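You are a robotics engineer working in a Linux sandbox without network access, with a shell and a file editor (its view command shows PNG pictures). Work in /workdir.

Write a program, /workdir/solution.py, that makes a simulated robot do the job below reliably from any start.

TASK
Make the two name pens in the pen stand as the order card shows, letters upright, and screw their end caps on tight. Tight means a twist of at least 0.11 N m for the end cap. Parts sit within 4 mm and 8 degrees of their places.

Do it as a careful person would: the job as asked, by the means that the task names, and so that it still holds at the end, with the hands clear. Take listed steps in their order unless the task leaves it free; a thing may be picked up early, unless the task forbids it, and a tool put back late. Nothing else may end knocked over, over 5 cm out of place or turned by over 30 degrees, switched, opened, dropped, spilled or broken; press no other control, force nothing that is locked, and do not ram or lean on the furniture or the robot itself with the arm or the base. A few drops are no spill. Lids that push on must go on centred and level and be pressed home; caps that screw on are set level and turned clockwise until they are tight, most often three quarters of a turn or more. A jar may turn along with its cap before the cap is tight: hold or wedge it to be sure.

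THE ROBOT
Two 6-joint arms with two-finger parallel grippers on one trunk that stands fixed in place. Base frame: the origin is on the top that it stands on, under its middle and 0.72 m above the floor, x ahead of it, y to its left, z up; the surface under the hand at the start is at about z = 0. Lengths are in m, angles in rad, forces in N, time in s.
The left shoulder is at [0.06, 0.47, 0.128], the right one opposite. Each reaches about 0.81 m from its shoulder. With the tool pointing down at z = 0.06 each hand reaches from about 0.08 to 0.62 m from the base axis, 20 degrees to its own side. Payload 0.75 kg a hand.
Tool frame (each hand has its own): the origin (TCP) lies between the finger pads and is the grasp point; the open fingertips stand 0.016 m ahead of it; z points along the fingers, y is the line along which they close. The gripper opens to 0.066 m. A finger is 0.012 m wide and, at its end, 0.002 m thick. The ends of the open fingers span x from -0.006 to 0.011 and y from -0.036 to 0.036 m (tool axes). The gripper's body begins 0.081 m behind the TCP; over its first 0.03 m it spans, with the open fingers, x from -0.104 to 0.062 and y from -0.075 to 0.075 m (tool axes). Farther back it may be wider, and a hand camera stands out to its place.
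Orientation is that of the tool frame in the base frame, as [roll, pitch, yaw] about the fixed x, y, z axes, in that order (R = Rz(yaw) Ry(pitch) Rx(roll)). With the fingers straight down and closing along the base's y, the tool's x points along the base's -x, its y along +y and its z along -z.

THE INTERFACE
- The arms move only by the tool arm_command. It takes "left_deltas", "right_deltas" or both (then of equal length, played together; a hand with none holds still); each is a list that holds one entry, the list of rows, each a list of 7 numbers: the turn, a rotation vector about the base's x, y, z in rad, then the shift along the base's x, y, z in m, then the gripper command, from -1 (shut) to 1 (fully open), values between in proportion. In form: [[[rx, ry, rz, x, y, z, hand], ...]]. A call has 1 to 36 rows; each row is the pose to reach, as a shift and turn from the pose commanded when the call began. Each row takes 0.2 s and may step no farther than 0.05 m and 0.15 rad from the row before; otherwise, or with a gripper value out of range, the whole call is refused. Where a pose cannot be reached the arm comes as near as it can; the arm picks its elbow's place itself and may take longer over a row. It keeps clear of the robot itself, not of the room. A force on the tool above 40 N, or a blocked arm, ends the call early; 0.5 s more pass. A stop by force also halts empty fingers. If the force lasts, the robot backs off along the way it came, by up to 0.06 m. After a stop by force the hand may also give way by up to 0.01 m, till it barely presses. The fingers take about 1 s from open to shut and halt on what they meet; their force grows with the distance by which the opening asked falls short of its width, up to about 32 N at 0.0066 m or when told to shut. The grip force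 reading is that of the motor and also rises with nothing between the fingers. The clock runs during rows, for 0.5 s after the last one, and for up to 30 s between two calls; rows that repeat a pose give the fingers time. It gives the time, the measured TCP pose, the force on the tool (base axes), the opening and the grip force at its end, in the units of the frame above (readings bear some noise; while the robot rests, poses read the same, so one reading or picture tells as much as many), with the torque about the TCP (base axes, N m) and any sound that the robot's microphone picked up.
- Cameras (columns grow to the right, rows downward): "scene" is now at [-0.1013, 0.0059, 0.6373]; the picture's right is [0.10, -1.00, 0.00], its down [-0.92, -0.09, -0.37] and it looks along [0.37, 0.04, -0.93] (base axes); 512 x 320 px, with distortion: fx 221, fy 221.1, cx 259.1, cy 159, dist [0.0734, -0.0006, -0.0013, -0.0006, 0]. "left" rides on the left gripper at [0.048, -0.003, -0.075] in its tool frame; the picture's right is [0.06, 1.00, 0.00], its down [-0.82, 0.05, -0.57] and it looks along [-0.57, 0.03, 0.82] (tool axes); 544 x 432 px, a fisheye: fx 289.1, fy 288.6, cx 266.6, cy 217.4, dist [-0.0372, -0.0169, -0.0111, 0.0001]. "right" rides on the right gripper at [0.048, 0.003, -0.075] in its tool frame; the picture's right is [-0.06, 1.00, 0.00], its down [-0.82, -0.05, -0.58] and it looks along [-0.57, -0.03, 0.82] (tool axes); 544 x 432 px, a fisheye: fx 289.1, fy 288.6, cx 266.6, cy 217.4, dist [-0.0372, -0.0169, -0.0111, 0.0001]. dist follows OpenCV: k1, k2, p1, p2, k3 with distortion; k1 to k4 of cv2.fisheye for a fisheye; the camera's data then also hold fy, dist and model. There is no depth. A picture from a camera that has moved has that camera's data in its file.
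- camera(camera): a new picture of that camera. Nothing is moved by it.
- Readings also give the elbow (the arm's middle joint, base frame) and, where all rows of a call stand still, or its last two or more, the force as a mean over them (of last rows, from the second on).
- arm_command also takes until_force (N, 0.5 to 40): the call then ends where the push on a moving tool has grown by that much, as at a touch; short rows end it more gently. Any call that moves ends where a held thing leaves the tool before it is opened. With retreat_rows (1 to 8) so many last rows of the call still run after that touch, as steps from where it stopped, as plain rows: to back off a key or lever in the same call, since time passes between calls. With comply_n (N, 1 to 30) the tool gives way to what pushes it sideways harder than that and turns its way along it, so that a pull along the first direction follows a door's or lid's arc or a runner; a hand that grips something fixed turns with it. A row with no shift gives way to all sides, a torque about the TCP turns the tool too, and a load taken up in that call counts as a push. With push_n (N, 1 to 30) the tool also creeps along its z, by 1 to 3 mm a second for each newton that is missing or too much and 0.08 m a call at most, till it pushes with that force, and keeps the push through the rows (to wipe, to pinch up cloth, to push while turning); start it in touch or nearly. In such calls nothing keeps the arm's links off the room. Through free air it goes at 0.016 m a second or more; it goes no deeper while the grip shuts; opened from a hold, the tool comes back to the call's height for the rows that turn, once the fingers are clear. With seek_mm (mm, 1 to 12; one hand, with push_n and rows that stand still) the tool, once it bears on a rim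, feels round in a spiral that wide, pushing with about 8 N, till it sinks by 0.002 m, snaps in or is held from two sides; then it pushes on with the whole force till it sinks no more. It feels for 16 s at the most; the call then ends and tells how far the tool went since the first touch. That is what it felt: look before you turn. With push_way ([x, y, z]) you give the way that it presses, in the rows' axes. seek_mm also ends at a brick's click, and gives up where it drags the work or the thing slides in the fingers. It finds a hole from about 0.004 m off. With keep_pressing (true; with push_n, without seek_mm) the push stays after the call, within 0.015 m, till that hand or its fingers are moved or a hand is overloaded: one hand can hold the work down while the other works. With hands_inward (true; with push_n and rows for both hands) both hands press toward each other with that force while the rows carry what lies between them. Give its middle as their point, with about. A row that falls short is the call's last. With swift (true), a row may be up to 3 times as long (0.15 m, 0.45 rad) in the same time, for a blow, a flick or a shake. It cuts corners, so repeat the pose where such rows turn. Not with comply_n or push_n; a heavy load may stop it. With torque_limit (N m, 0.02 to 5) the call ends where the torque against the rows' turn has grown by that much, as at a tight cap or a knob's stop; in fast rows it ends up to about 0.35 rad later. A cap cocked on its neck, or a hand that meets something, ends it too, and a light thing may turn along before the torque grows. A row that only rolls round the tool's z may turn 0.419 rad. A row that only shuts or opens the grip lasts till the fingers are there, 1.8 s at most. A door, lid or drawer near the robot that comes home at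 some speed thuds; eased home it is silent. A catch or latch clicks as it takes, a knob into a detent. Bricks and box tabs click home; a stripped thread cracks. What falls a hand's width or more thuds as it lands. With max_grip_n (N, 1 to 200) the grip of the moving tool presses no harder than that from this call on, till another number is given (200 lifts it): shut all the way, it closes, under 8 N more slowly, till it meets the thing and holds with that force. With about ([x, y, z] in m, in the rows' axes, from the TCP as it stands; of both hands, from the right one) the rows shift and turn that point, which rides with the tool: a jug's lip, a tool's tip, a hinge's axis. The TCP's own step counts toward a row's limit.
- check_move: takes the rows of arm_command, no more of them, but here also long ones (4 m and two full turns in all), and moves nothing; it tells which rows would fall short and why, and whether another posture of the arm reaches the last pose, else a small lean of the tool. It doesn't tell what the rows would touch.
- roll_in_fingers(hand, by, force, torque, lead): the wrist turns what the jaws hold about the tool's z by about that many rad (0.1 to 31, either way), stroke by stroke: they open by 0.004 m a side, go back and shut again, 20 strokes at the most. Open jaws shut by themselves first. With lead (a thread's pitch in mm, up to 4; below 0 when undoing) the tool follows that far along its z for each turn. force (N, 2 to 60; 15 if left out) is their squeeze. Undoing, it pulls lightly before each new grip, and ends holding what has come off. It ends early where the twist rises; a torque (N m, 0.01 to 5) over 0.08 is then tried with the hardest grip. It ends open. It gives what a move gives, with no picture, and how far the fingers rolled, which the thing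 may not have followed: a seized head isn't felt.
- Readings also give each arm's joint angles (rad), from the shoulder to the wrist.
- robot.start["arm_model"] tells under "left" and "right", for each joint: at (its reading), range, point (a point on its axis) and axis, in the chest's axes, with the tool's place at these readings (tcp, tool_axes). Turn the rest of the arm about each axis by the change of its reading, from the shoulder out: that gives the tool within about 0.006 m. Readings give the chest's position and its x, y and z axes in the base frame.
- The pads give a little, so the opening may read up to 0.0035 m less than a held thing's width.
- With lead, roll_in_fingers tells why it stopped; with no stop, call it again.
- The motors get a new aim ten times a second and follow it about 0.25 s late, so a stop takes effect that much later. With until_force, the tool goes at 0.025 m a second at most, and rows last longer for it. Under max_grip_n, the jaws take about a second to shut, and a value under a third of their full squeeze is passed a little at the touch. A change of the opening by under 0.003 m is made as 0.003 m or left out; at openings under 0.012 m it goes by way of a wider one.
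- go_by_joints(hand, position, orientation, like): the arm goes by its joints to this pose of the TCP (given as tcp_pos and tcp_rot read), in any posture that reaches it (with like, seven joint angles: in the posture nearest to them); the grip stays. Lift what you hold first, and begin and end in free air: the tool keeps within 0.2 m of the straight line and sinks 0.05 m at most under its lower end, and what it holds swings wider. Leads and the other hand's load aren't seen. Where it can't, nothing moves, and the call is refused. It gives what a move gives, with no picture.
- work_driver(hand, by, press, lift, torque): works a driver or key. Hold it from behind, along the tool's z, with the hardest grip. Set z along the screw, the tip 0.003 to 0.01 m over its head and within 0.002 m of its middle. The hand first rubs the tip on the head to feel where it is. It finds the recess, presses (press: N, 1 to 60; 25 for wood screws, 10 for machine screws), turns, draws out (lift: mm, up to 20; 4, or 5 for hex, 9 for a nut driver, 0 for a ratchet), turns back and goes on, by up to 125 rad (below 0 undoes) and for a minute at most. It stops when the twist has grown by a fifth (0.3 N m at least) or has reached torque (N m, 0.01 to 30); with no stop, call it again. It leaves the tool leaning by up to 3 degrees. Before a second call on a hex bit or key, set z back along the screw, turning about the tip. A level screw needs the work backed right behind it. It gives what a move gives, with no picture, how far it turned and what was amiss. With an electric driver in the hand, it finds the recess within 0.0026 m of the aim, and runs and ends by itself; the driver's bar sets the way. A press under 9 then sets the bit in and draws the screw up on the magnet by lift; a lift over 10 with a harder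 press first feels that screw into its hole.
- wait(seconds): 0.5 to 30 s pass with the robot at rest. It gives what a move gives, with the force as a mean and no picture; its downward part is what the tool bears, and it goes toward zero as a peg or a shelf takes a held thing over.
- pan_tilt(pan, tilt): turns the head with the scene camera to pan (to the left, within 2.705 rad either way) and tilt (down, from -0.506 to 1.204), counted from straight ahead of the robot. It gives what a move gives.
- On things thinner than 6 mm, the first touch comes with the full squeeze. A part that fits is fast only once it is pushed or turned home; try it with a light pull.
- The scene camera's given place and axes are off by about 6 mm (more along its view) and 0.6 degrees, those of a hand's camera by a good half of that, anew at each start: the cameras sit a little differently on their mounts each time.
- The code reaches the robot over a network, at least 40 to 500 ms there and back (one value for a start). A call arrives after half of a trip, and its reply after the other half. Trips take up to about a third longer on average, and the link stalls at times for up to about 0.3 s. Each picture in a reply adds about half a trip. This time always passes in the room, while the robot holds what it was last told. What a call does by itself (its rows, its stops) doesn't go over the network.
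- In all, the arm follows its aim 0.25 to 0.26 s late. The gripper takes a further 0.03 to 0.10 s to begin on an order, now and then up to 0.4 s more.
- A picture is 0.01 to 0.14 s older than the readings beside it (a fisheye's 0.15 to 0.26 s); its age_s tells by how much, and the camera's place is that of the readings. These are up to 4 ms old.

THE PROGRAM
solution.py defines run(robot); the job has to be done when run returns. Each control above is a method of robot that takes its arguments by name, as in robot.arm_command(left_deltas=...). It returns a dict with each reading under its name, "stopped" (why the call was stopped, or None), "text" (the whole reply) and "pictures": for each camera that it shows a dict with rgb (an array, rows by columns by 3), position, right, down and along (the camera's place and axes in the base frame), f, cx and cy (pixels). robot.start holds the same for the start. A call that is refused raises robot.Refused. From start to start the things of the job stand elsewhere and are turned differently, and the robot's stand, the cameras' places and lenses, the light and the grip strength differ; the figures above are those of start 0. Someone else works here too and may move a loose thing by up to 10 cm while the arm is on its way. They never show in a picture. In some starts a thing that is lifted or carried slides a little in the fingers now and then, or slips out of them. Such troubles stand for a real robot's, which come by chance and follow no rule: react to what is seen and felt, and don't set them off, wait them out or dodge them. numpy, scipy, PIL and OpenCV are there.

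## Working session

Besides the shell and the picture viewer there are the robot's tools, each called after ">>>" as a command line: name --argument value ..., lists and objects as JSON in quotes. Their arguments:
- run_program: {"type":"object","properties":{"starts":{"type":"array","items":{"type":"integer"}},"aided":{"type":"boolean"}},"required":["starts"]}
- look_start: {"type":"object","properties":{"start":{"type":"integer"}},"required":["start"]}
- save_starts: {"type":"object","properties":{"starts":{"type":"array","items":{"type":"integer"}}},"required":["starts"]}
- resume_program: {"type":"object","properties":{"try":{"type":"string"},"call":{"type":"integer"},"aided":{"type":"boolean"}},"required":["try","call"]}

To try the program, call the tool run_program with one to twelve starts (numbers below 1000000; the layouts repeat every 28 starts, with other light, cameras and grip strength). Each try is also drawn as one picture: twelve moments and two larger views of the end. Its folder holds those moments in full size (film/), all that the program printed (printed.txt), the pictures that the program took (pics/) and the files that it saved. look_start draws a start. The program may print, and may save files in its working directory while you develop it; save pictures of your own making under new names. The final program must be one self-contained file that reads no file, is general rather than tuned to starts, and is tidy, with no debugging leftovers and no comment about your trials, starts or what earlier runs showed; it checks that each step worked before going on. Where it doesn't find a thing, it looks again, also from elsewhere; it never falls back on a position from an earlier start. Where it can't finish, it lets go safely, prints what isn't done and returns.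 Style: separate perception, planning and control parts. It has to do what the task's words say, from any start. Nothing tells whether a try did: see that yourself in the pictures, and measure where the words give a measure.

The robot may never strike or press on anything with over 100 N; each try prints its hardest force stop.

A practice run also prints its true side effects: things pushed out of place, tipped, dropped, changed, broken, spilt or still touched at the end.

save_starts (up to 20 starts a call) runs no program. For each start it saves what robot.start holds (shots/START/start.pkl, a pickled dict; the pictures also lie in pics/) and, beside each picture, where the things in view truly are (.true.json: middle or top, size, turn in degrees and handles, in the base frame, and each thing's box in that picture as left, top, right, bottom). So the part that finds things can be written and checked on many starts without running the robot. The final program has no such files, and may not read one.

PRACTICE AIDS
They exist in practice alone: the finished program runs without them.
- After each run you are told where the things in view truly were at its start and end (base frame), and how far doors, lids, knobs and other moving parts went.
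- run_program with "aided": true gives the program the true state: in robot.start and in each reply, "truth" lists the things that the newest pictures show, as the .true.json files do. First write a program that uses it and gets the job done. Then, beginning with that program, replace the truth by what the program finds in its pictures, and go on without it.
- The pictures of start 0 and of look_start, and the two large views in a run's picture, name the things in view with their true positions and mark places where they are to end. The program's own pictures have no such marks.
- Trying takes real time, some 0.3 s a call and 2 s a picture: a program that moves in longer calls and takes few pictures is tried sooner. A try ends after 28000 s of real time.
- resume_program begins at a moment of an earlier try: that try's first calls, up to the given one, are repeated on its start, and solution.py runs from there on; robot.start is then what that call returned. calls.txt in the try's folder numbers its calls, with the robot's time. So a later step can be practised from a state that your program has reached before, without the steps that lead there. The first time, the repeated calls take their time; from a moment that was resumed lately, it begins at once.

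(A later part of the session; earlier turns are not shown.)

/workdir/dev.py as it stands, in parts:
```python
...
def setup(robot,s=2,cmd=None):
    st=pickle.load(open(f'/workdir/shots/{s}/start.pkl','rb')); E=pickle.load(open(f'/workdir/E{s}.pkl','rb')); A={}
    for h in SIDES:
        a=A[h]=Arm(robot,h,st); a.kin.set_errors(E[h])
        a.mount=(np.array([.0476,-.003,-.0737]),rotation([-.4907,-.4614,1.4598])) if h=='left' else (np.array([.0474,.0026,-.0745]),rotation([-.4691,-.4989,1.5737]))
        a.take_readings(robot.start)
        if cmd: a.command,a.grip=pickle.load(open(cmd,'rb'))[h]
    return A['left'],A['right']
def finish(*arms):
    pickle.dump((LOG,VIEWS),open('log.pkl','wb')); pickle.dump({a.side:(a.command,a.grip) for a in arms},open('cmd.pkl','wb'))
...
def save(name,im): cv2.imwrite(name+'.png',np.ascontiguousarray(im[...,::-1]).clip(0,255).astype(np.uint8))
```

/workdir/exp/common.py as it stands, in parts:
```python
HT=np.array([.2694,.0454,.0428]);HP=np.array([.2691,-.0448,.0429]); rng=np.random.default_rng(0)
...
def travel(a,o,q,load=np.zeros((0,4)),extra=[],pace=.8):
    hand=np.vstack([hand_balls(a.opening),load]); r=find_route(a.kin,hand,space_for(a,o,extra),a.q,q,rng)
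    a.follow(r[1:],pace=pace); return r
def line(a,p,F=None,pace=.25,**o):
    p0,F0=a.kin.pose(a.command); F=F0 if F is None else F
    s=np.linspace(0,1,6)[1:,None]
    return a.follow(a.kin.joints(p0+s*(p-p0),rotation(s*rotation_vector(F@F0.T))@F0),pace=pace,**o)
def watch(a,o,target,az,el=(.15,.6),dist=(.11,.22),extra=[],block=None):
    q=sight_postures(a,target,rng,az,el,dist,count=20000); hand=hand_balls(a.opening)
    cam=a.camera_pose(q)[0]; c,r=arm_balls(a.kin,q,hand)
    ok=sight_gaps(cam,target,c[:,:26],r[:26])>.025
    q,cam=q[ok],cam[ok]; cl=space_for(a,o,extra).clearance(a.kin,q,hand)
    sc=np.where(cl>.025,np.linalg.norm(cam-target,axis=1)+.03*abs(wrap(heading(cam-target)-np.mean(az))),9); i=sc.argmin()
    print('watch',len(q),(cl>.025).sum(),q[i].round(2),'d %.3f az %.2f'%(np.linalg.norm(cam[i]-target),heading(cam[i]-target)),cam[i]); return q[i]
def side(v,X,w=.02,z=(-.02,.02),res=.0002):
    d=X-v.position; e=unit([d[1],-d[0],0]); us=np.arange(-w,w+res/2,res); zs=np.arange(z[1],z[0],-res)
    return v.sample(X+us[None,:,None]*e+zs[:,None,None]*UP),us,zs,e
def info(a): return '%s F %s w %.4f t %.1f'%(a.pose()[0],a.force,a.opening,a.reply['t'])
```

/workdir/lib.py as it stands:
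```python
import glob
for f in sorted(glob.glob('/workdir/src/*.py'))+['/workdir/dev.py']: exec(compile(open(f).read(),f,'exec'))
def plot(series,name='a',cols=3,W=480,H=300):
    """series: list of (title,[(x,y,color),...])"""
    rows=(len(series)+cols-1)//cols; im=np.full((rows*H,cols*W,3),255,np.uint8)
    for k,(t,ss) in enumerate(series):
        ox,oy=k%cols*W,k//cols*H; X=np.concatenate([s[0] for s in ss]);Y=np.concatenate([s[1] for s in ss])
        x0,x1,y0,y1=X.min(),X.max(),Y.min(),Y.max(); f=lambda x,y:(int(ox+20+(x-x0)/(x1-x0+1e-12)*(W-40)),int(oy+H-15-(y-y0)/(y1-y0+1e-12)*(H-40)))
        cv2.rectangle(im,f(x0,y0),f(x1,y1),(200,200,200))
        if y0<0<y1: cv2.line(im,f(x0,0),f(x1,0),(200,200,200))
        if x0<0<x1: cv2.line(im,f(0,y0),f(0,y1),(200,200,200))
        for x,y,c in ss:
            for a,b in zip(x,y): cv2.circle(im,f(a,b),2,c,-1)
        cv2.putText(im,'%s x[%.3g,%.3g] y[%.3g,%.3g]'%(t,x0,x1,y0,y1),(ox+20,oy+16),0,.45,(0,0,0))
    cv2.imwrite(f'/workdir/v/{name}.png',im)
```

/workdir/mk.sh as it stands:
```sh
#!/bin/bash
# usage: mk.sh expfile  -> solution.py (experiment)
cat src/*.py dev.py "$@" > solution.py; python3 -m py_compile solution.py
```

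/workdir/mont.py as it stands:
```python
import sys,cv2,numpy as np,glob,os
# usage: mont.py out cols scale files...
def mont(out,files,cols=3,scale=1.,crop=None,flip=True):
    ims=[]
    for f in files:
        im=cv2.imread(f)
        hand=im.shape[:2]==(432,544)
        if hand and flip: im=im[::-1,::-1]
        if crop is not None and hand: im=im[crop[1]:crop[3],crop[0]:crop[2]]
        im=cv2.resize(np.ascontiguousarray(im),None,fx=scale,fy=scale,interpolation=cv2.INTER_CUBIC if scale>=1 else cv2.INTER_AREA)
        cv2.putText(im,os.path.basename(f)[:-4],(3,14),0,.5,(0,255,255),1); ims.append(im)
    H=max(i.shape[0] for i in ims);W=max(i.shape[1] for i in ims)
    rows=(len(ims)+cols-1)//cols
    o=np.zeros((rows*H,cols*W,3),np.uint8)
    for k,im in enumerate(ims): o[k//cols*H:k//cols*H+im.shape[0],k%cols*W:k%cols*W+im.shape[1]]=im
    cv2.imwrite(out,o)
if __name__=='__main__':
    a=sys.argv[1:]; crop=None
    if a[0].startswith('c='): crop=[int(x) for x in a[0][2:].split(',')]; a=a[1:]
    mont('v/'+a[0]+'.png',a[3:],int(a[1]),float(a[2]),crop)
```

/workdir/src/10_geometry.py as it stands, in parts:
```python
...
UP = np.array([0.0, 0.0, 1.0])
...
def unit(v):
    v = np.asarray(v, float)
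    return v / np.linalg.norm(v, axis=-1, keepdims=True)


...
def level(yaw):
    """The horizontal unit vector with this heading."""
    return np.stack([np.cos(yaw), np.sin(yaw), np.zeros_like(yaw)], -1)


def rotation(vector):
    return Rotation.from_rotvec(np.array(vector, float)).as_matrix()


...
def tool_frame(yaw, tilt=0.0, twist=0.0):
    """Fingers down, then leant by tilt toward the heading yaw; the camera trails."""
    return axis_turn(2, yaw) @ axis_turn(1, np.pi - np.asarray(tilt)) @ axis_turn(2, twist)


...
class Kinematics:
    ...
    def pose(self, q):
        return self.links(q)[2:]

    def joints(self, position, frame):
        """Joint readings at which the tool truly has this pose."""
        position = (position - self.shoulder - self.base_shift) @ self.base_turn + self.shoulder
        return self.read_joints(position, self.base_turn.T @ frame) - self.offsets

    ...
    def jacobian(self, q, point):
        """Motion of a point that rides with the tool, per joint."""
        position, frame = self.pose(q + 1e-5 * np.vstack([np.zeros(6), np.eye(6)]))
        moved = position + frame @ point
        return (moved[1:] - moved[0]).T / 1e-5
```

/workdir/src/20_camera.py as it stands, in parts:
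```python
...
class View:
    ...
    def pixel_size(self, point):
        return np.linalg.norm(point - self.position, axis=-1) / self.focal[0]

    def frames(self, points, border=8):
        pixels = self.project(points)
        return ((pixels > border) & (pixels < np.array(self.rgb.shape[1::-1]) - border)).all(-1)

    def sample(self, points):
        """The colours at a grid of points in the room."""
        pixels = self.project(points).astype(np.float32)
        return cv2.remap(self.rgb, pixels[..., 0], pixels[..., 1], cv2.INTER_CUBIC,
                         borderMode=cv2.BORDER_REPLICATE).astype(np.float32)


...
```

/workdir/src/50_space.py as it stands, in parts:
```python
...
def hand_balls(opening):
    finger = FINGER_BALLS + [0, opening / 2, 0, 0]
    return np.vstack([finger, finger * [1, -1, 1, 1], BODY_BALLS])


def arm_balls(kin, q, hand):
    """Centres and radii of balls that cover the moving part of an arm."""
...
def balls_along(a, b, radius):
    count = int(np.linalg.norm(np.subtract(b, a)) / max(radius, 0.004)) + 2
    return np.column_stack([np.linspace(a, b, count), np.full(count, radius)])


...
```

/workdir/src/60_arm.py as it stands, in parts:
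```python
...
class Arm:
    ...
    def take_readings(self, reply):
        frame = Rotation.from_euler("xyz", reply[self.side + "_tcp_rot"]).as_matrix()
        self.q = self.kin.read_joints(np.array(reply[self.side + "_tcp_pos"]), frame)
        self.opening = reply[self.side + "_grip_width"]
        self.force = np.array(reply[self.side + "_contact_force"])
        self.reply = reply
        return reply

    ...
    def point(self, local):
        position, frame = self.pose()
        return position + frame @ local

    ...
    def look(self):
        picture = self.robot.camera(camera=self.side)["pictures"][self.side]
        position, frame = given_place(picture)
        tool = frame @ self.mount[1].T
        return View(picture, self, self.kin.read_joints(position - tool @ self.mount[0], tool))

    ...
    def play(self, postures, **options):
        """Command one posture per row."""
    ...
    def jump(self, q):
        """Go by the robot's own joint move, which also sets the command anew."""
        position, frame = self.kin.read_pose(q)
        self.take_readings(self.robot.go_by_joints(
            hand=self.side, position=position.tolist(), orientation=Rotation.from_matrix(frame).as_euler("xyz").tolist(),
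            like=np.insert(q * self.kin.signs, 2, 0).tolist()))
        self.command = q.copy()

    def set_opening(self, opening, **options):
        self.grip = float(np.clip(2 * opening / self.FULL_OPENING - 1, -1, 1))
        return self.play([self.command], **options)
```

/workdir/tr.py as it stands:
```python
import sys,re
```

View /workdir/v/a.png

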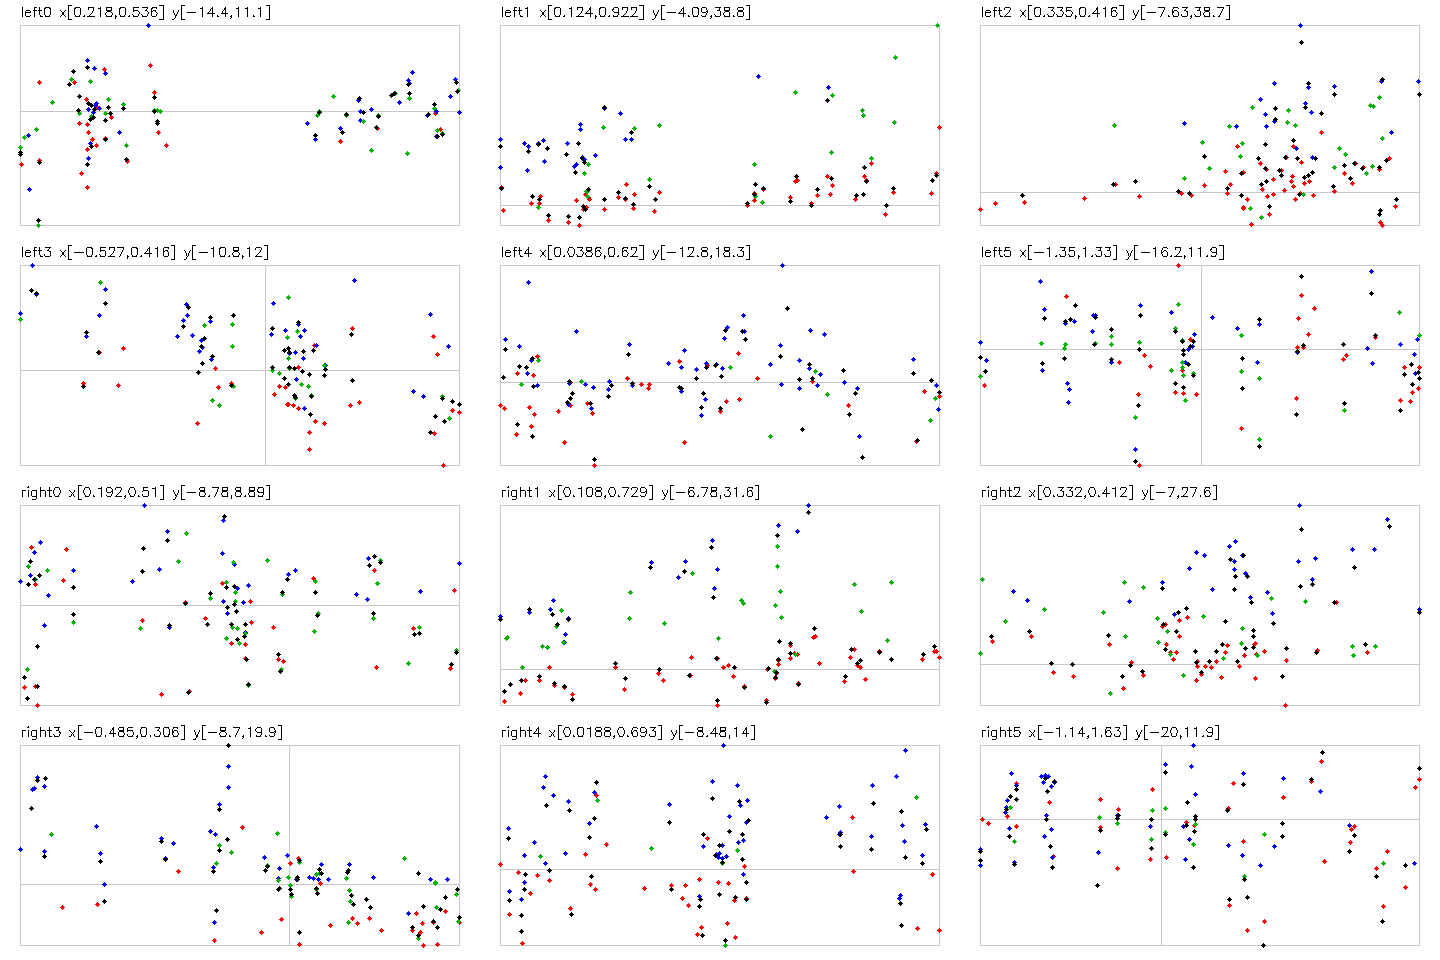

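```bash
cd /workdir && python3 mont.py a 4 0.9 runs/015_start2/pics/01[56]*.png runs/015_start2/left.png runs/015_start2/right.png; rm tr.py
```

```text
(no output)
```

View /workdir/v/a.png

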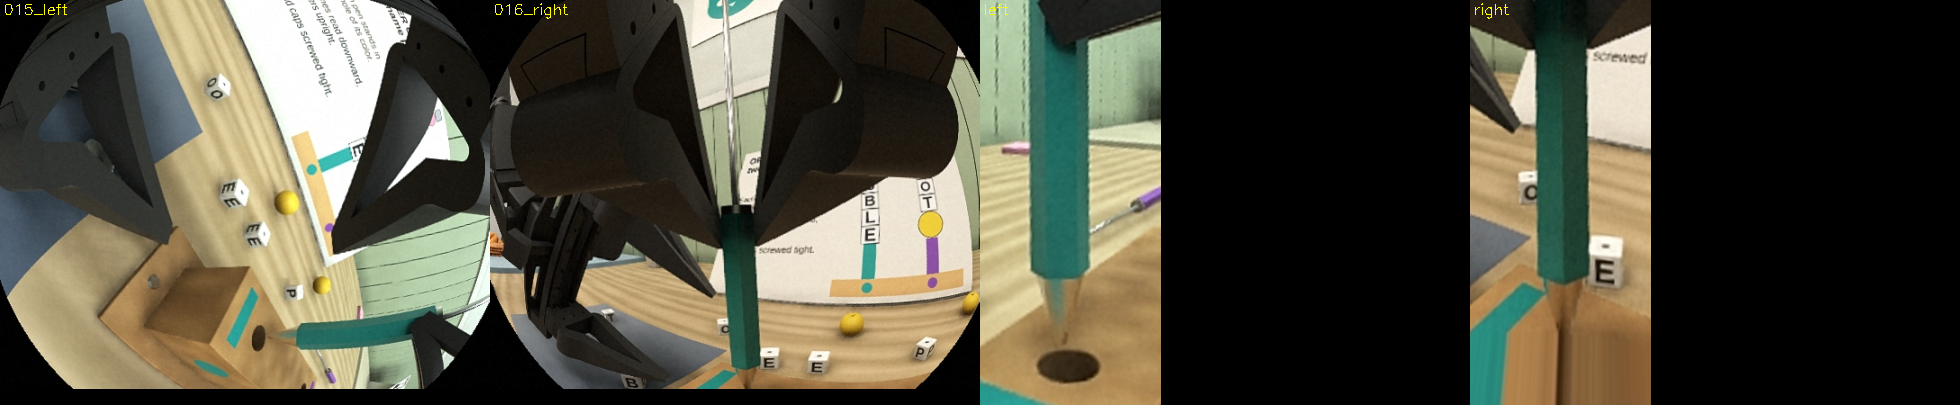

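```bash
cd /workdir && cat > src/30_outline.py <<'E'


# ---- Fitting the outline of a known convex shape to one or more pictures


def turned_shape(profile, sides=24):
    """Corner points of a body of revolution, from (radius, height) pairs in mm."""
    ring = level(np.arange(sides) * 2 * np.pi / sides)
    return 1e-3 * np.vstack([ring * radius + UP * height for radius, height in profile])


def outline(view, corners, count=90):
    """Points on the outline of a convex body as this view sees it, with outward normals."""
    rays = corners - view.position
    ahead = unit(rays.mean(0))
    across = unit(np.cross(ahead, view.frame[:, 1]))
    flat = rays @ np.array([across, np.cross(ahead, across)]).T / (rays @ ahead)[:, None]
    ring = cv2.convexHull(flat.astype(np.float32), returnPoints=False)[:, 0]
    ring = np.append(ring, ring[0])
    gone = np.concatenate([[0], np.cumsum(np.linalg.norm(np.diff(flat[ring], axis=0), axis=1))])
    marks = (np.arange(count) + 0.5) * gone[-1] / count
    points = np.column_stack([np.interp(marks, gone, axis) for axis in corners[ring].T])
    edges = np.diff(corners[ring], axis=0)[np.searchsorted(gone, marks) - 1]
    normals = unit(np.cross(edges, points - view.position))
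    return points, normals * np.sign(((points - corners.mean(0)) * normals).sum(1))[:, None]


def edge_strength(view, points, normals, offsets, colour):
    """How much each place along each normal looks like the edge of a thing of this colour."""
    strip = view.sample(points[:, None] + offsets[:, None] * normals[:, None])
    pixel = view.pixel_size(points.mean(0)) / (offsets[1] - offsets[0])
    slope = pixel * np.linalg.norm(ndimage.gaussian_filter1d(np.sqrt(strip.clip(0) + 8), 0.7 * pixel, 1, order=1), axis=2)
    strength = slope / (slope + 0.7)
    if colour is not None:
        inside = ndimage.shift(colour(strip), (0, 1.6 * pixel), order=1, mode="nearest")
        strength *= 0.15 + 0.85 * inside
    return strength


@dataclass
class Fit:
    position: np.ndarray
    frame: np.ndarray
    score: float


def fit_outline(views, shape, position, frame, freedom, colour=None, usable=None):
    """The pose near the given one whose outline lies best on edges in the pictures.

    Each row of freedom is a motion (shift, turn) that the pose may be off by, either way.
    usable(view, points, normals) tells which outline points can be trusted.
    """
    freedom = np.array(freedom, float)
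    spread = np.random.default_rng(0).uniform(-1, 1, (1200, len(freedom)))
    spread[0] = 0
    total, score = np.zeros(len(freedom)), 0.0
    for scales, count in (((1.0, 0.4, 0.15), 1200), ((0.12, 0.06, 0.03, 0.015), 300)):
        strengths, levers = [], []
        reach = scales[0] * 1.6 * np.linalg.norm(freedom[:, :3], axis=1).max() + 0.003
        step = max(min(view.pixel_size(position) for view in views) / 3, reach / 150)
        offsets = np.arange(-int(reach / step), int(reach / step) + 1) * step
        for view in views:
            points, normals = outline(view, position + shape @ frame.T)
            keep = view.frames(points) & (True if usable is None else usable(view, points, normals))
            if keep.sum() >= 6:
                points, normals = points[keep], normals[keep]
                strengths.append(edge_strength(view, points, normals, offsets, colour))
                levers.append(np.hstack([normals, np.cross(points - position, normals)]) @ freedom.T / step)
        if not strengths:
            return Fit(position, frame, 0.0)
        strengths, levers, best = np.vstack(strengths), np.vstack(levers), np.zeros(len(freedom))
        for scale in scales:
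            blur = 0.5 * scale * np.sqrt((levers ** 2).sum(1).mean()) / count ** (1 / max(len(freedom), 2))
            soft = ndimage.gaussian_filter1d(strengths, max(blur, 0.3), 1)
            trials = best + scale * spread[:count]
            where = np.clip(len(offsets) // 2 + trials @ levers.T, 0, len(offsets) - 1.001)
            low, share, rows = where.astype(int), where % 1, np.arange(len(soft))
            scores = (soft[rows, low] * (1 - share) + soft[rows, low + 1] * share).mean(1)
            pick = np.argmax(scores - 0.015 * ((total + trials) ** 2).sum(1))
            best, score = trials[pick], scores[pick]
        total, motion = total + best, best @ freedom
        position, frame = position + motion[:3], rotation(motion[3:]) @ frame
    return Fit(position, frame, score)


def shifts(*vectors):
    return [[*v, 0, 0, 0] for v in vectors]


def turns(*vectors):
    return [[0, 0, 0, *v] for v in vectors]
E
cat >> exp/common.py <<'E'
X,Y=np.eye(3)[:2]
def sig(x): return 1/(1+np.exp(-np.clip(x,-20,20)))
def lg(c): return np.log(c.clip(0)+8)
teal=lambda c:sig((lg(c)[...,1]-lg(c)[...,0]-.35)/.08)
dark=lambda c:sig((95-c[...,0])/10)*sig((lg(c)[...,0]-lg(c)[...,1])/.08)
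BARREL=turned_shape([(5.9,0),(5.9,26)]); HOLE=turned_shape([(6.9,0)])
def draw(v,X0,fits,w=.016,z=(-.016,.016),res=.0001):
    im,us,zs,e=side(v,X0,w,z,res); im=im.clip(0,255).astype(np.uint8); n=np.cross(e,UP)
    for sh,f in fits:
        P,_=outline(v,f.position+sh@f.frame.T,40); d=P-v.position; P=v.position+d*((X0-v.position)@n/(d@n))[:,None]-X0
        for p in P: cv2.circle(im,(int(round((p@e+w)/res)),int(round((z[1]-p[2])/res))),1,(255,0,0),-1)
    return im
def sideways(v,p): d=p-v.position; return unit([d[1],-d[0],0])
def nudge(a,pt,d,W=(0,0,0,1,1,1.)):
    J=a.kin.jacobian(a.q,pt)[:2]; W=np.array(W); dq=W*(J.T@np.linalg.solve((J*W)@J.T,d[:2])); return dq
def fine(a,pt,goal,tol=.0003,tries=10):
    es=[]
    for i in range(tries):
        e=goal-a.point(pt); es.append((e*1e3).round(1).tolist())
        if np.linalg.norm(e[:2])<tol: break
        a.play([a.command+nudge(a,pt,e)*.9])
    print('fine',es)
def shoulder(a,pt,dz,n=4,**o):
    dq=np.zeros(6); dq[1]=dz/a.kin.jacobian(a.q,pt)[2,1]; return a.play([a.command+dq*(i+1)/n for i in range(n)],**o)
E
cat > exp/p1.py <<'E'
def run(robot):
    L,R=setup(robot,2)
    for a in (L,R): a.jump(a.q)
    F=tool_frame(np.pi/2,-.5); g=np.array([.302,-.265-.095+.013+.036,.0055]); tip=np.array([.003,0,.0105])
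    p=g-F@tip; print(p)
    R.grip=0.; travel(R,L,R.kin.joints(p+[0,0,.04],F)); line(R,p+[0,0,.015]); e=p+[0,0,.015]-R.pose()[0]; print(e)
    line(R,p+e); print(info(R)); R.set_opening(0); print(info(R))
    P,Fr=R.pose(); bot=Fr.T@(np.array([P[0],-.265-.095+.013,.0055])-P); ax=Fr.T@[0,1,0]; print(bot,ax)
    load=balls_along(bot-.012*ax,bot+.178*ax,.007)
    line(R,p+[0,0,.08],pace=.4)
    F=tool_frame(.6,1.07); q=R.kin.joints(HT+[0,0,.02]-F@bot,F)
    c,r=arm_balls(R.kin,q,np.vstack([hand_balls(.011),load]))
    travel(L,R,watch(L,R,HT+[0,0,.015],(.6+np.pi/2-.3,.6+np.pi/2+.3),extra=[np.c_[c,r]]))
    travel(R,L,R.kin.joints(HT+[0,0,.045]-F@bot,F),load)
    line(R,HT+[0,0,.02]-F@bot); print(info(R),R.point(bot)-HT)
    ims=[]
    for i in range(10):
        A=[];b=[];row=[];lean=[]
        for a in (L,R):
            v=a.look(); e=sideways(v,HT)
            h=fit_outline([v],HOLE,HT,np.eye(3),shifts(X*.003,Y*.003),dark)
            f=fit_outline([v],BARREL,R.point(bot),np.eye(3),shifts(e*.005,UP*.004)+turns(np.cross(UP,e)*.1),teal,lambda v,p,n:n[:,2]<.5)
            A.append(e[:2]); b.append((h.position-f.position)@e); lean.append((f.frame[:,2]@e,f.position[2]-HT[2],h.score,f.score))
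            row.append(draw(v,HT,[(HOLE,h),(BARREL,f)],z=(-.008,.04),res=.00015))
        d=np.linalg.solve(A,b); print(i,'err',d*1e3,'seen-read',(HT[:2]-d-R.point(bot)[:2])*1e3,np.array(lean).round(4).tolist(),((R.q-R.command)*1e3).round(0)); ims.append(np.hstack(row))
        if np.linalg.norm(d)<.0002 and i>2: break
        R.play([R.command+nudge(R,bot,d)*.9])
    save('al',np.hstack([ims[0],ims[-1]]))
    pickle.dump((bot,ax),open('pen.pkl','wb')); finish(L,R)
E
./mk.sh exp/common.py exp/p1.py
```

```text
(no output)
```

>>> run_program --starts '[2]'

```text
start 2: the program ran to its end; ended at 34 s after 40 calls; force stops 0; side effects: bead pen0 is still touched; picture: runs/016_start2/film.png
truly, at the start (base frame, m): teal pen middle [0.302, -0.265, 0.006], turned 180.0 degrees; letter bead middle [0.365, 0.041, 0.008], turned 6.0 degrees; letter bead middle [0.287, 0.193, 0.008], turned -123.0 degrees; letter bead middle [0.274, 0.147, 0.008], turned -139.0 degrees; letter bead middle [0.163, 0.142, 0.008], turned 24.0 degrees; letter bead middle [0.362, 0.081, 0.008], turned 112.0 degrees; letter bead middle [0.38, -0.049, 0.008], turned -133.0 degrees; pink round bead middle [0.123, -0.031, 0.007], turned 83.0 degrees; purple pen middle [0.376, -0.255, 0.006], turned -179.0 degrees; yellow round bead middle [0.435, 0.027, 0.011], turned 15.0 degrees; letter bead middle [0.336, 0.289, 0.008], turned 173.0 degrees; letter bead middle [0.108, 0.288, 0.008], turned -69.0 degrees; letter bead middle [0.405, 0.157, 0.008], turned 41.0 degrees; letter bead middle [0.275, -0.134, 0.008], turned -150.0 degrees; yellow round bead middle [0.448, -0.118, 0.011], turned 35.0 degrees; end cap middle [0.105, -0.269, 0.007], turned 154.0 degrees
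truly, at the end (base frame, m): teal pen middle [0.272, 0.045, 0.137], turned -176.0 degrees; letter bead middle [0.365, 0.041, 0.008], turned 6.0 degrees; letter bead middle [0.287, 0.193, 0.008], turned -123.0 degrees; letter bead middle [0.274, 0.147, 0.008], turned -139.0 degrees; letter bead middle [0.163, 0.142, 0.008], turned 24.0 degrees; letter bead middle [0.362, 0.081, 0.008], turned 112.0 degrees; letter bead middle [0.38, -0.049, 0.008], turned -133.0 degrees; pink round bead middle [0.123, -0.031, 0.007], turned 83.0 degrees; purple pen middle [0.376, -0.255, 0.006], turned -179.0 degrees; yellow round bead middle [0.435, 0.027, 0.011], turned 15.0 degrees; letter bead middle [0.108, 0.288, 0.008], turned -69.0 degrees; letter bead middle [0.405, 0.157, 0.008], turned 41.0 degrees; letter bead middle [0.275, -0.134, 0.008], turned -150.0 degrees; yellow round bead middle [0.448, -0.118, 0.011], turned 35.0 degrees; end cap middle [0.105, -0.269, 0.007], turned 154.0 degrees; end cap middle [0.173, -0.311, 0.007], turned 104.0 degrees
[ 0.302  -0.3033  0.0133]
[0.0006 0.0009 0.0007]
[ 0.3024 -0.3032  0.0149] F [-1.9 -0.8  9.9] w 0.0326 t 7.4
[ 0.3062 -0.3037  0.0148] F [ 1.  -0.7  9.1] w 0.0115 t 8.6
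[0.0334 0.0003 0.029 ] [-0.8762 -0.0049 -0.4818]
watch 8266 1789 [-0.97  0.12  2.44 -2.79  0.53  1.34] d 0.126 az 2.08 [0.2133 0.145  0.1115]
[0.2611 0.0391 0.1031] F [-0.2  1.2  2.1] w 0.0115 t 23.6 [-0.0012 -0.0012  0.017 ]
0 err [-0.4349 -0.3969] seen-read [1.6149 1.572 ] [[-0.0119, 0.0187, 0.7945, 0.5782], [0.0051, 0.0201, 0.7684, 0.5912]] [ -0.   2.  -2.  24.  -3. -19.]
1 err [-0.7187 -0.5986] seen-read [1.6828 1.6736] [[-0.01, 0.0163, 0.7571, 0.5621], [0.0082, 0.0183, 0.7728, 0.5728]] [-0.  5.  1.  5. -3. -3.]
2 err [-0.516   0.1349] seen-read [1.6054 1.793 ] [[-0.0134, 0.0141, 0.7547, 0.5695], [0.002, 0.0164, 0.7405, 0.5939]] [-0.  7.  3. -3. -1. -1.]
3 err [-0.1784  0.2587] seen-read [1.4787 1.7472] [[-0.0205, 0.0134, 0.7504, 0.5595], [0.0053, 0.0159, 0.7335, 0.6003]] [-1.  8.  3. -4. -1. -0.]
4 err [-0.166   0.2925] seen-read [1.9416 1.4448] [[-0.0186, 0.0134, 0.7569, 0.5678], [0.0098, 0.0158, 0.7316, 0.5713]] [ 1.  8.  2. -2.  2. -2.]
5 err [-0.1315  0.372 ] seen-read [2.0102 1.472 ] [[-0.0174, 0.0131, 0.7455, 0.5626], [0.0141, 0.0156, 0.7277, 0.5489]] [ 1.  9.  3. -2.  3. -0.]
6 err [0.0038 0.5842] seen-read [1.7511 1.7096] [[-0.0212, 0.0126, 0.7374, 0.5591], [0.0123, 0.0151, 0.7264, 0.562]] [-0.  8.  5. -0.  1. -1.]
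7 err [0.077  0.8406] seen-read [1.673 1.526] [[-0.0268, 0.0118, 0.7388, 0.5612], [0.0011, 0.0144, 0.7181, 0.5684]] [ 0. 10.  3.  9.  5. -5.]
8 err [ 0.4541 -0.4615] seen-read [1.752  1.4427] [[-0.0267, 0.0122, 0.7151, 0.5647], [0.0091, 0.015, 0.711, 0.5528]] [ 0. 10.  4.  5.  2.  3.]
9 err [ 0.703  -0.7542] seen-read [1.9136 1.543 ] [[-0.0177, 0.012, 0.7106, 0.5599], [0.0145, 0.0146, 0.7098, 0.5483]] [ 0. 10.  4.  6. -4.  2.]
```

View /workdir/runs/016_start2/al.png

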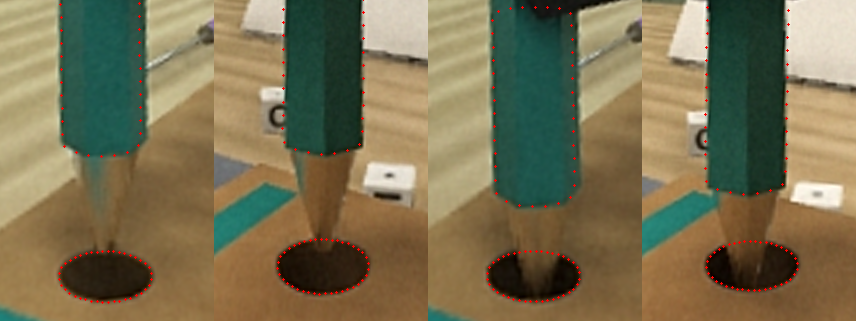

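```bash
cd /workdir && cat > exp/p2.py <<'E'
def run(robot):
    L,R=setup(robot,2,'/workdir/runs/016_start2/cmd.pkl')
    line(R,R.kin.pose(R.command)[0]+[0,0,.05]); line(R,R.kin.pose(R.command)[0]-[0,0,.02])
    rec=[]; c0=R.command.copy(); E=np.eye(6)*1e-3
    def note(): rec.append((R.reply['t'],R.command-c0,R.q-c0,np.array(R.reply['right_joint angles'])[R.kin.JOINTS]-c0))
    note()
    for i in range(10): R.play([R.command]); note()
    for i in range(5): R.take_readings(robot.wait(seconds=2)); note()
    for j in (4,3,0):
        for s,n in ((1,14),(-1,24),(1,10)):
            for i in range(n): R.play([R.command+s*E[j]]); note()
        for i in range(5): R.play([R.command]); note()
    for j in (4,3,0):
        for amp in (4,4,6,6,8,8,-4,-4,-6,-6,-8,-8):
            c=R.command.copy(); R.play([c+amp*E[j]]*3+[c]); note()
    pickle.dump(rec,open('rec.pkl','wb')); finish(L,R)
E
./mk.sh exp/common.py exp/p2.py
```

```text
(no output)
```

>>> resume_program --try "016_start2" --call 40

```text
start 2: the program ran to its end; ended at 228 s after 212 calls; force stops 0; side effects: bead pen0 is still touched; picture: runs/017_start2/film.png
truly, at the start (base frame, m): teal pen middle [0.302, -0.265, 0.006], turned 180.0 degrees; letter bead middle [0.365, 0.041, 0.008], turned 6.0 degrees; letter bead middle [0.287, 0.193, 0.008], turned -123.0 degrees; letter bead middle [0.274, 0.147, 0.008], turned -139.0 degrees; letter bead middle [0.163, 0.142, 0.008], turned 24.0 degrees; letter bead middle [0.362, 0.081, 0.008], turned 112.0 degrees; letter bead middle [0.38, -0.049, 0.008], turned -133.0 degrees; pink round bead middle [0.123, -0.031, 0.007], turned 83.0 degrees; purple pen middle [0.376, -0.255, 0.006], turned -179.0 degrees; yellow round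 bead middle [0.435, 0.027, 0.011], turned 15.0 degrees; letter bead middle [0.336, 0.289, 0.008], turned 173.0 degrees; letter bead middle [0.108, 0.288, 0.008], turned -69.0 degrees; letter bead middle [0.405, 0.157, 0.008], turned 41.0 degrees; letter bead middle [0.275, -0.134, 0.008], turned -150.0 degrees; yellow round bead middle [0.448, -0.118, 0.011], turned 35.0 degrees; end cap middle [0.105, -0.269, 0.007], turned 154.0 degrees
truly, at the end (base frame, m): teal pen middle [0.273, 0.044, 0.165], turned -176.0 degrees; letter bead middle [0.365, 0.041, 0.008], turned 6.0 degrees; letter bead middle [0.287, 0.193, 0.008], turned -123.0 degrees; letter bead middle [0.274, 0.147, 0.008], turned -139.0 degrees; letter bead middle [0.163, 0.142, 0.008], turned 24.0 degrees; letter bead middle [0.362, 0.081, 0.008], turned 112.0 degrees; letter bead middle [0.38, -0.049, 0.008], turned -133.0 degrees; pink round bead middle [0.123, -0.031, 0.007], turned 83.0 degrees; purple pen middle [0.376, -0.255, 0.006], turned -179.0 degrees; yellow round bead middle [0.435, 0.027, 0.011], turned 15.0 degrees; letter bead middle [0.336, 0.289, 0.008], turned 173.0 degrees; letter bead middle [0.108, 0.288, 0.008], turned -69.0 degrees; letter bead middle [0.405, 0.157, 0.008], turned 41.0 degrees; letter bead middle [0.275, -0.134, 0.008], turned -150.0 degrees; yellow round bead middle [0.448, -0.118, 0.011], turned 35.0 degrees; end cap middle [0.105, -0.269, 0.007], turned 154.0 degrees
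```

```bash
cd /workdir && cat > /tmp/a.py <<'E'
exec(open('/workdir/lib.py').read())
rec=pickle.load(open('runs/017_start2/rec.pkl','rb')); c,q,j=(np.array([r[k] for r in rec])*1e3 for k in (1,2,3)); n=np.arange(len(c))
plot([(str(k),[(n,c[:,k],(0,0,0)),(n,q[:,k],(0,0,255)),(n,j[:,k],(255,0,0))]) for k in range(6)],cols=2,W=800,H=270)
E
python3 /tmp/a.py
```

```text
(no output)
```

View /workdir/v/a.png

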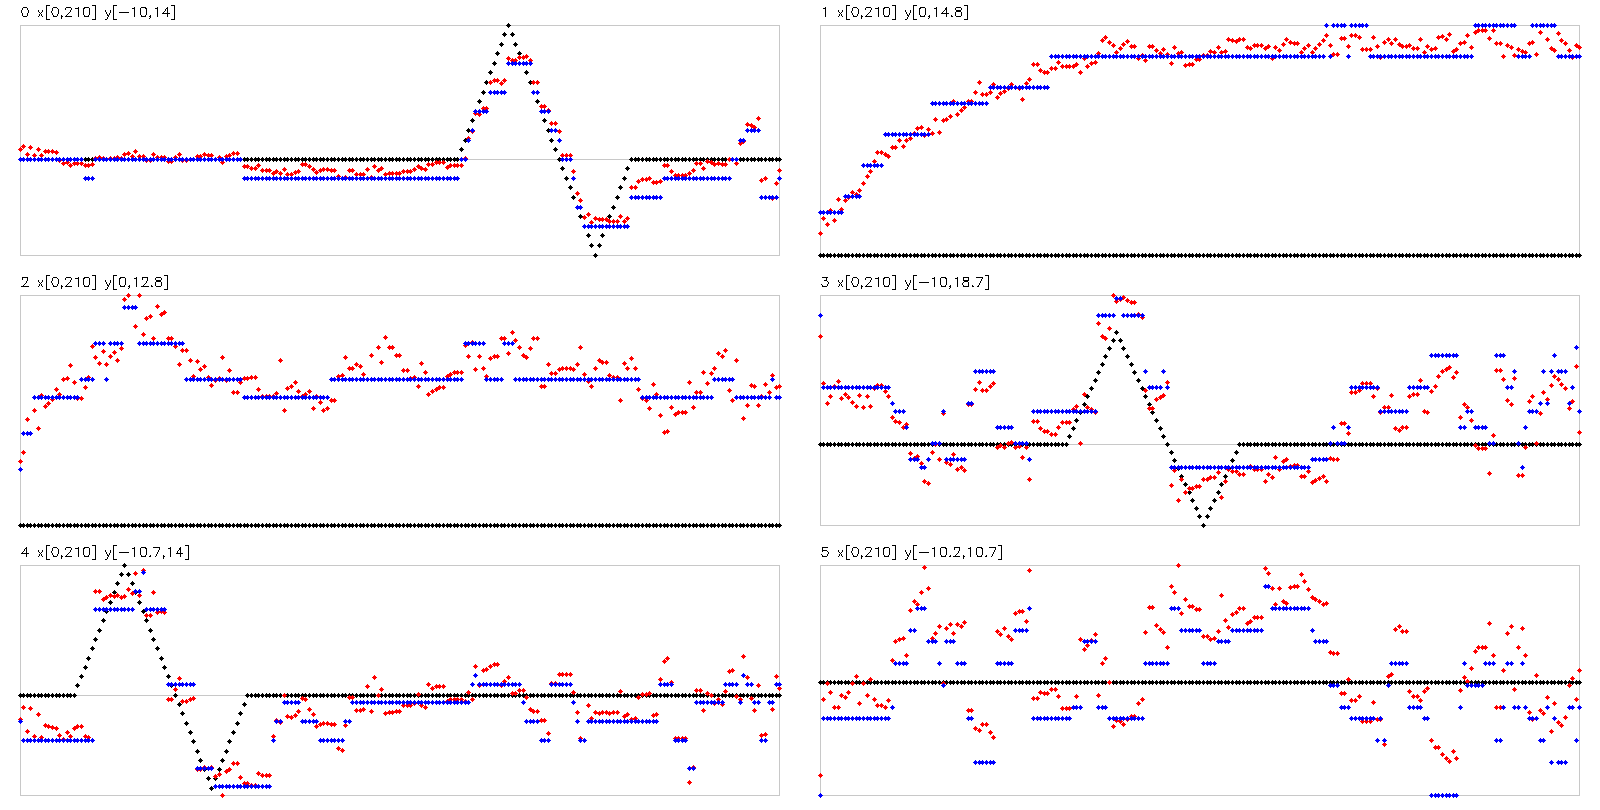

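```bash
cd /workdir && python3 - <<'E'
p='src/30_outline.py'; s=open(p).read()
s=s.replace("levers.append(np.hstack([normals, np.cross(points - position, normals)]) @ freedom.T / step)","levers.append(np.column_stack([normals, np.cross(points - position, normals), np.ones(len(points))]) @ freedom.T / step)")
s=s.replace("""            where = np.clip(len(offsets) // 2 + trials @ levers.T,""","""            where = np.clip(len(offsets) // 2 + total @ freedom[:, 6] / step + trials @ levers.T,""")
s=s.replace("rotation(motion[3:]) @ frame","rotation(motion[3:6]) @ frame")
s=s.replace("return Fit(position, frame, score)","return Fit(position, frame, score, total @ freedom[:, 6])")
s=s.replace("    score: float\n","    score: float\n    swelling: float = 0.0\n")
s=s.replace("[[*v, 0, 0, 0] for v in vectors]","[[*v, 0, 0, 0, 0] for v in vectors]").replace("[[0, 0, 0, *v] for v in vectors]","[[0, 0, 0, *v, 0] for v in vectors]\n\n\ndef swelling(amount):\n    return [[0, 0, 0, 0, 0, 0, amount]]")
s=s.replace("a motion (shift, turn)","a change (shift, turn, swelling)")
open(p,'w').write(s)
E
cat > exp/p2.py <<'E'
def run(robot):
    L,R=setup(robot,2,'/workdir/runs/016_start2/cmd.pkl'); bot,ax=pickle.load(open('/workdir/runs/016_start2/pen.pkl','rb'))
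    ims=[]
    def measure():
        A=[];b=[];row=[];lean=[]
        for a in (L,R):
            v=a.look(); e=sideways(v,HT)
            h=fit_outline([v],HOLE,HT,np.eye(3),shifts(X*.003,Y*.003),dark)
            f=fit_outline([v],BARREL,R.point(bot),np.eye(3),shifts(e*.005,UP*.004)+turns(np.cross(UP,e)*.1)+swelling(.0007),teal,lambda v,p,n:n[:,2]<.5)
            A.append(e[:2]); b.append((h.position-f.position)@e); lean.append((f.frame[:,2]@e,f.position[2]-HT[2],f.swelling,f.score))
            row.append(draw(v,HT,[(HOLE,h),(BARREL,f)],z=(-.008,.04),res=.00015))
        d=np.linalg.solve(A,b); print('err',(d*1e3).round(2),np.array(lean).round(4).tolist(),((R.q-R.command)*1e3).round(0),R.force,R.point(bot)[2]-HT[2]); ims.append(np.hstack(row)); return d
    for i in range(14):
        d=measure()
        if np.linalg.norm(d)<.0003: break
        R.play([R.command+nudge(R,bot,d)*.8])
    ims=ims[-1:]
    for k in range(3): line(R,R.kin.pose(R.command)[0]-[0,0,.008],pace=.1); measure()
    print(info(R)); R.set_opening(.02); print(info(R)); R.set_opening(.04)
    line(R,R.kin.pose(R.command)[0]-R.pose()[1][:,2]*.05)
    save('al',np.hstack(ims)); L.look(); R.look()
    T=HT+[0,0,.15]; pen=[balls_along(HT,T,.01)]
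    travel(L,R,watch(L,R,T,(1.8,2.4),extra=pen),extra=pen); travel(R,L,watch(R,L,T,(-2.9,-2.2),extra=pen),extra=pen)
    vs=[L.look(),R.look()]; save('tip',np.hstack([side(v,T,.012,(-.03,.015),.00008)[0] for v in vs]))
    print(info(L)); finish(L,R)
E
./mk.sh exp/common.py exp/p2.py
```

```text
(no output)
```

>>> resume_program --try "016_start2" --call 40

```text
start 2: the program ran to its end; ended at 65 s after 39 calls; force stops 0; side effects: none; picture: runs/018_start2/film.png
truly, at the start (base frame, m): teal pen middle [0.302, -0.265, 0.006], turned 180.0 degrees; letter bead middle [0.365, 0.041, 0.008], turned 6.0 degrees; letter bead middle [0.287, 0.193, 0.008], turned -123.0 degrees; letter bead middle [0.274, 0.147, 0.008], turned -139.0 degrees; letter bead middle [0.163, 0.142, 0.008], turned 24.0 degrees; letter bead middle [0.362, 0.081, 0.008], turned 112.0 degrees; letter bead middle [0.38, -0.049, 0.008], turned -133.0 degrees; pink round bead middle [0.123, -0.031, 0.007], turned 83.0 degrees; purple pen middle [0.376, -0.255, 0.006], turned -179.0 degrees; yellow round bead middle [0.435, 0.027, 0.011], turned 15.0 degrees; letter bead middle [0.336, 0.289, 0.008], turned 173.0 degrees; letter bead middle [0.108, 0.288, 0.008], turned -69.0 degrees; letter bead middle [0.405, 0.157, 0.008], turned 41.0 degrees; letter bead middle [0.275, -0.134, 0.008], turned -150.0 degrees; yellow round bead middle [0.448, -0.118, 0.011], turned 35.0 degrees; end cap middle [0.105, -0.269, 0.007], turned 154.0 degrees
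truly, at the end (base frame, m): teal pen middle [0.26, 0.025, 0.116], turned -173.0 degrees; letter bead middle [0.365, 0.041, 0.008], turned 6.0 degrees; letter bead middle [0.287, 0.193, 0.008], turned -123.0 degrees; letter bead middle [0.274, 0.147, 0.008], turned -139.0 degrees; letter bead middle [0.163, 0.142, 0.008], turned 24.0 degrees; letter bead middle [0.362, 0.081, 0.008], turned 112.0 degrees; letter bead middle [0.38, -0.049, 0.008], turned -133.0 degrees; pink round bead middle [0.123, -0.031, 0.007], turned 83.0 degrees; purple pen middle [0.376, -0.255, 0.006], turned -179.0 degrees; yellow round bead middle [0.435, 0.027, 0.011], turned 15.0 degrees; letter bead middle [0.336, 0.289, 0.008], turned 173.0 degrees; letter bead middle [0.108, 0.288, 0.008], turned -69.0 degrees; letter bead middle [0.405, 0.157, 0.008], turned 41.0 degrees; letter bead middle [0.275, -0.134, 0.008], turned -150.0 degrees; yellow round bead middle [0.448, -0.118, 0.011], turned 35.0 degrees; end cap middle [0.105, -0.269, 0.007], turned 154.0 degrees
err [0.92 0.11] [[-0.0175, 0.0118, 0.0005, 0.6985], [-0.0024, 0.0133, -0.0003, 0.7885]] [-0. 11.  6.  2. -7.  3.] [0.5 1.9 0.3] 0.010521085431793857
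err [0.19 0.41] [[-0.0133, 0.0124, 0.0005, 0.6925], [-0.0104, 0.0138, -0.0003, 0.7816]] [ 0. 11.  5.  4. -7.  2.] [0.  3.  0.9] 0.011132809558039101
err [0.13 0.49] [[-0.0146, 0.0124, 0.0004, 0.7022], [-0.0101, 0.0136, -0.0003, 0.774]] [ 0. 11.  6.  8. -6.  1.] [ 0.7 -1.1  1.2] 0.010926380624972781
err [-0.69  1.17] [[-0.0098, 0.0125, 0.0005, 0.6829], [-0.0141, 0.0142, -0.0003, 0.7782]] [ 1. 10.  7. 12. -0. -4.] [ 0.5 -2.5  0.6] 0.011341643594366756
err [-1.14 -0.19] [[-0.0001, 0.014, 0.0004, 0.6775], [-0.0164, 0.0156, -0.0003, 0.7875]] [ 0. 12.  4.  5.  5. -3.] [0.  0.3 1.2] 0.01297599722041963
err [-0.71 -0.41] [[-0.0048, 0.0134, 0.0004, 0.6727], [-0.0151, 0.0147, -0.0003, 0.7778]] [-1. 10.  8. -6.  1.  3.] [-0.7 -0.3 -0.1] 0.012021736425096803
err [ 0.12 -0.23] [[-0.0114, 0.0126, 0.0004, 0.6886], [-0.0078, 0.0138, -0.0003, 0.7816]] [-1. 12.  7. -7.  0.  4.] [-0.1 -0.5  0.9] 0.010801234575040772
err [ 0.65 -1.65] [[-0.0136, 0.0099, 0.0004, 0.6588], [0.0017, 0.0109, -0.0003, 0.7766]] [-0.  3.  0. 11. -1. -9.] [0.4 0.7 2.4] 0.00820706437910259
err [ 0.44 -1.65] [[-0.0129, 0.0012, 0.0005, 0.6354], [-0.0019, 0.0023, -0.0004, 0.7264]] [ -2.   4.  -1.  11.  -3. -12.] [0.5 0.2 3.4] -0.00026824137216171356
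err [-0.08 -1.43] [[-0.0154, 0.0, 0.0005, 0.6502], [-0.0048, 0.0015, -0.0003, 0.7242]] [ -1.  -8.  -1.  12.   2. -22.] [-1.7 -5.6  9.4] -0.0012490009226339832
[0.2613 0.0404 0.0848] F [-1.7 -5.6  9.4] w 0.0115 t 43.1
[0.2612 0.0398 0.0784] F [ 0.3 -0.7  2.2] w 0.0196 t 44.3
watch 8992 7640 [-1.17  0.09  1.71  0.21  1.04 -0.14] d 0.110 az 2.11 [0.2141 0.137  0.2186]
watch 5370 1474 [ 1.44  0.17  1.98 -1.69  0.89 -2.04] d 0.110 az -2.58 [ 0.1825 -0.009   0.2327]
[0.2537 0.0883 0.1531] F [-0.7  5.1 -1.4] w 0.0659 t 54.2
```

```bash
cd /workdir && python3 mont.py a 1 1 runs/018_start2/al.png; python3 mont.py b 4 0.8 $(ls runs/018_start2/pics/*.png | tail -4)
```

```text
(no output)
```

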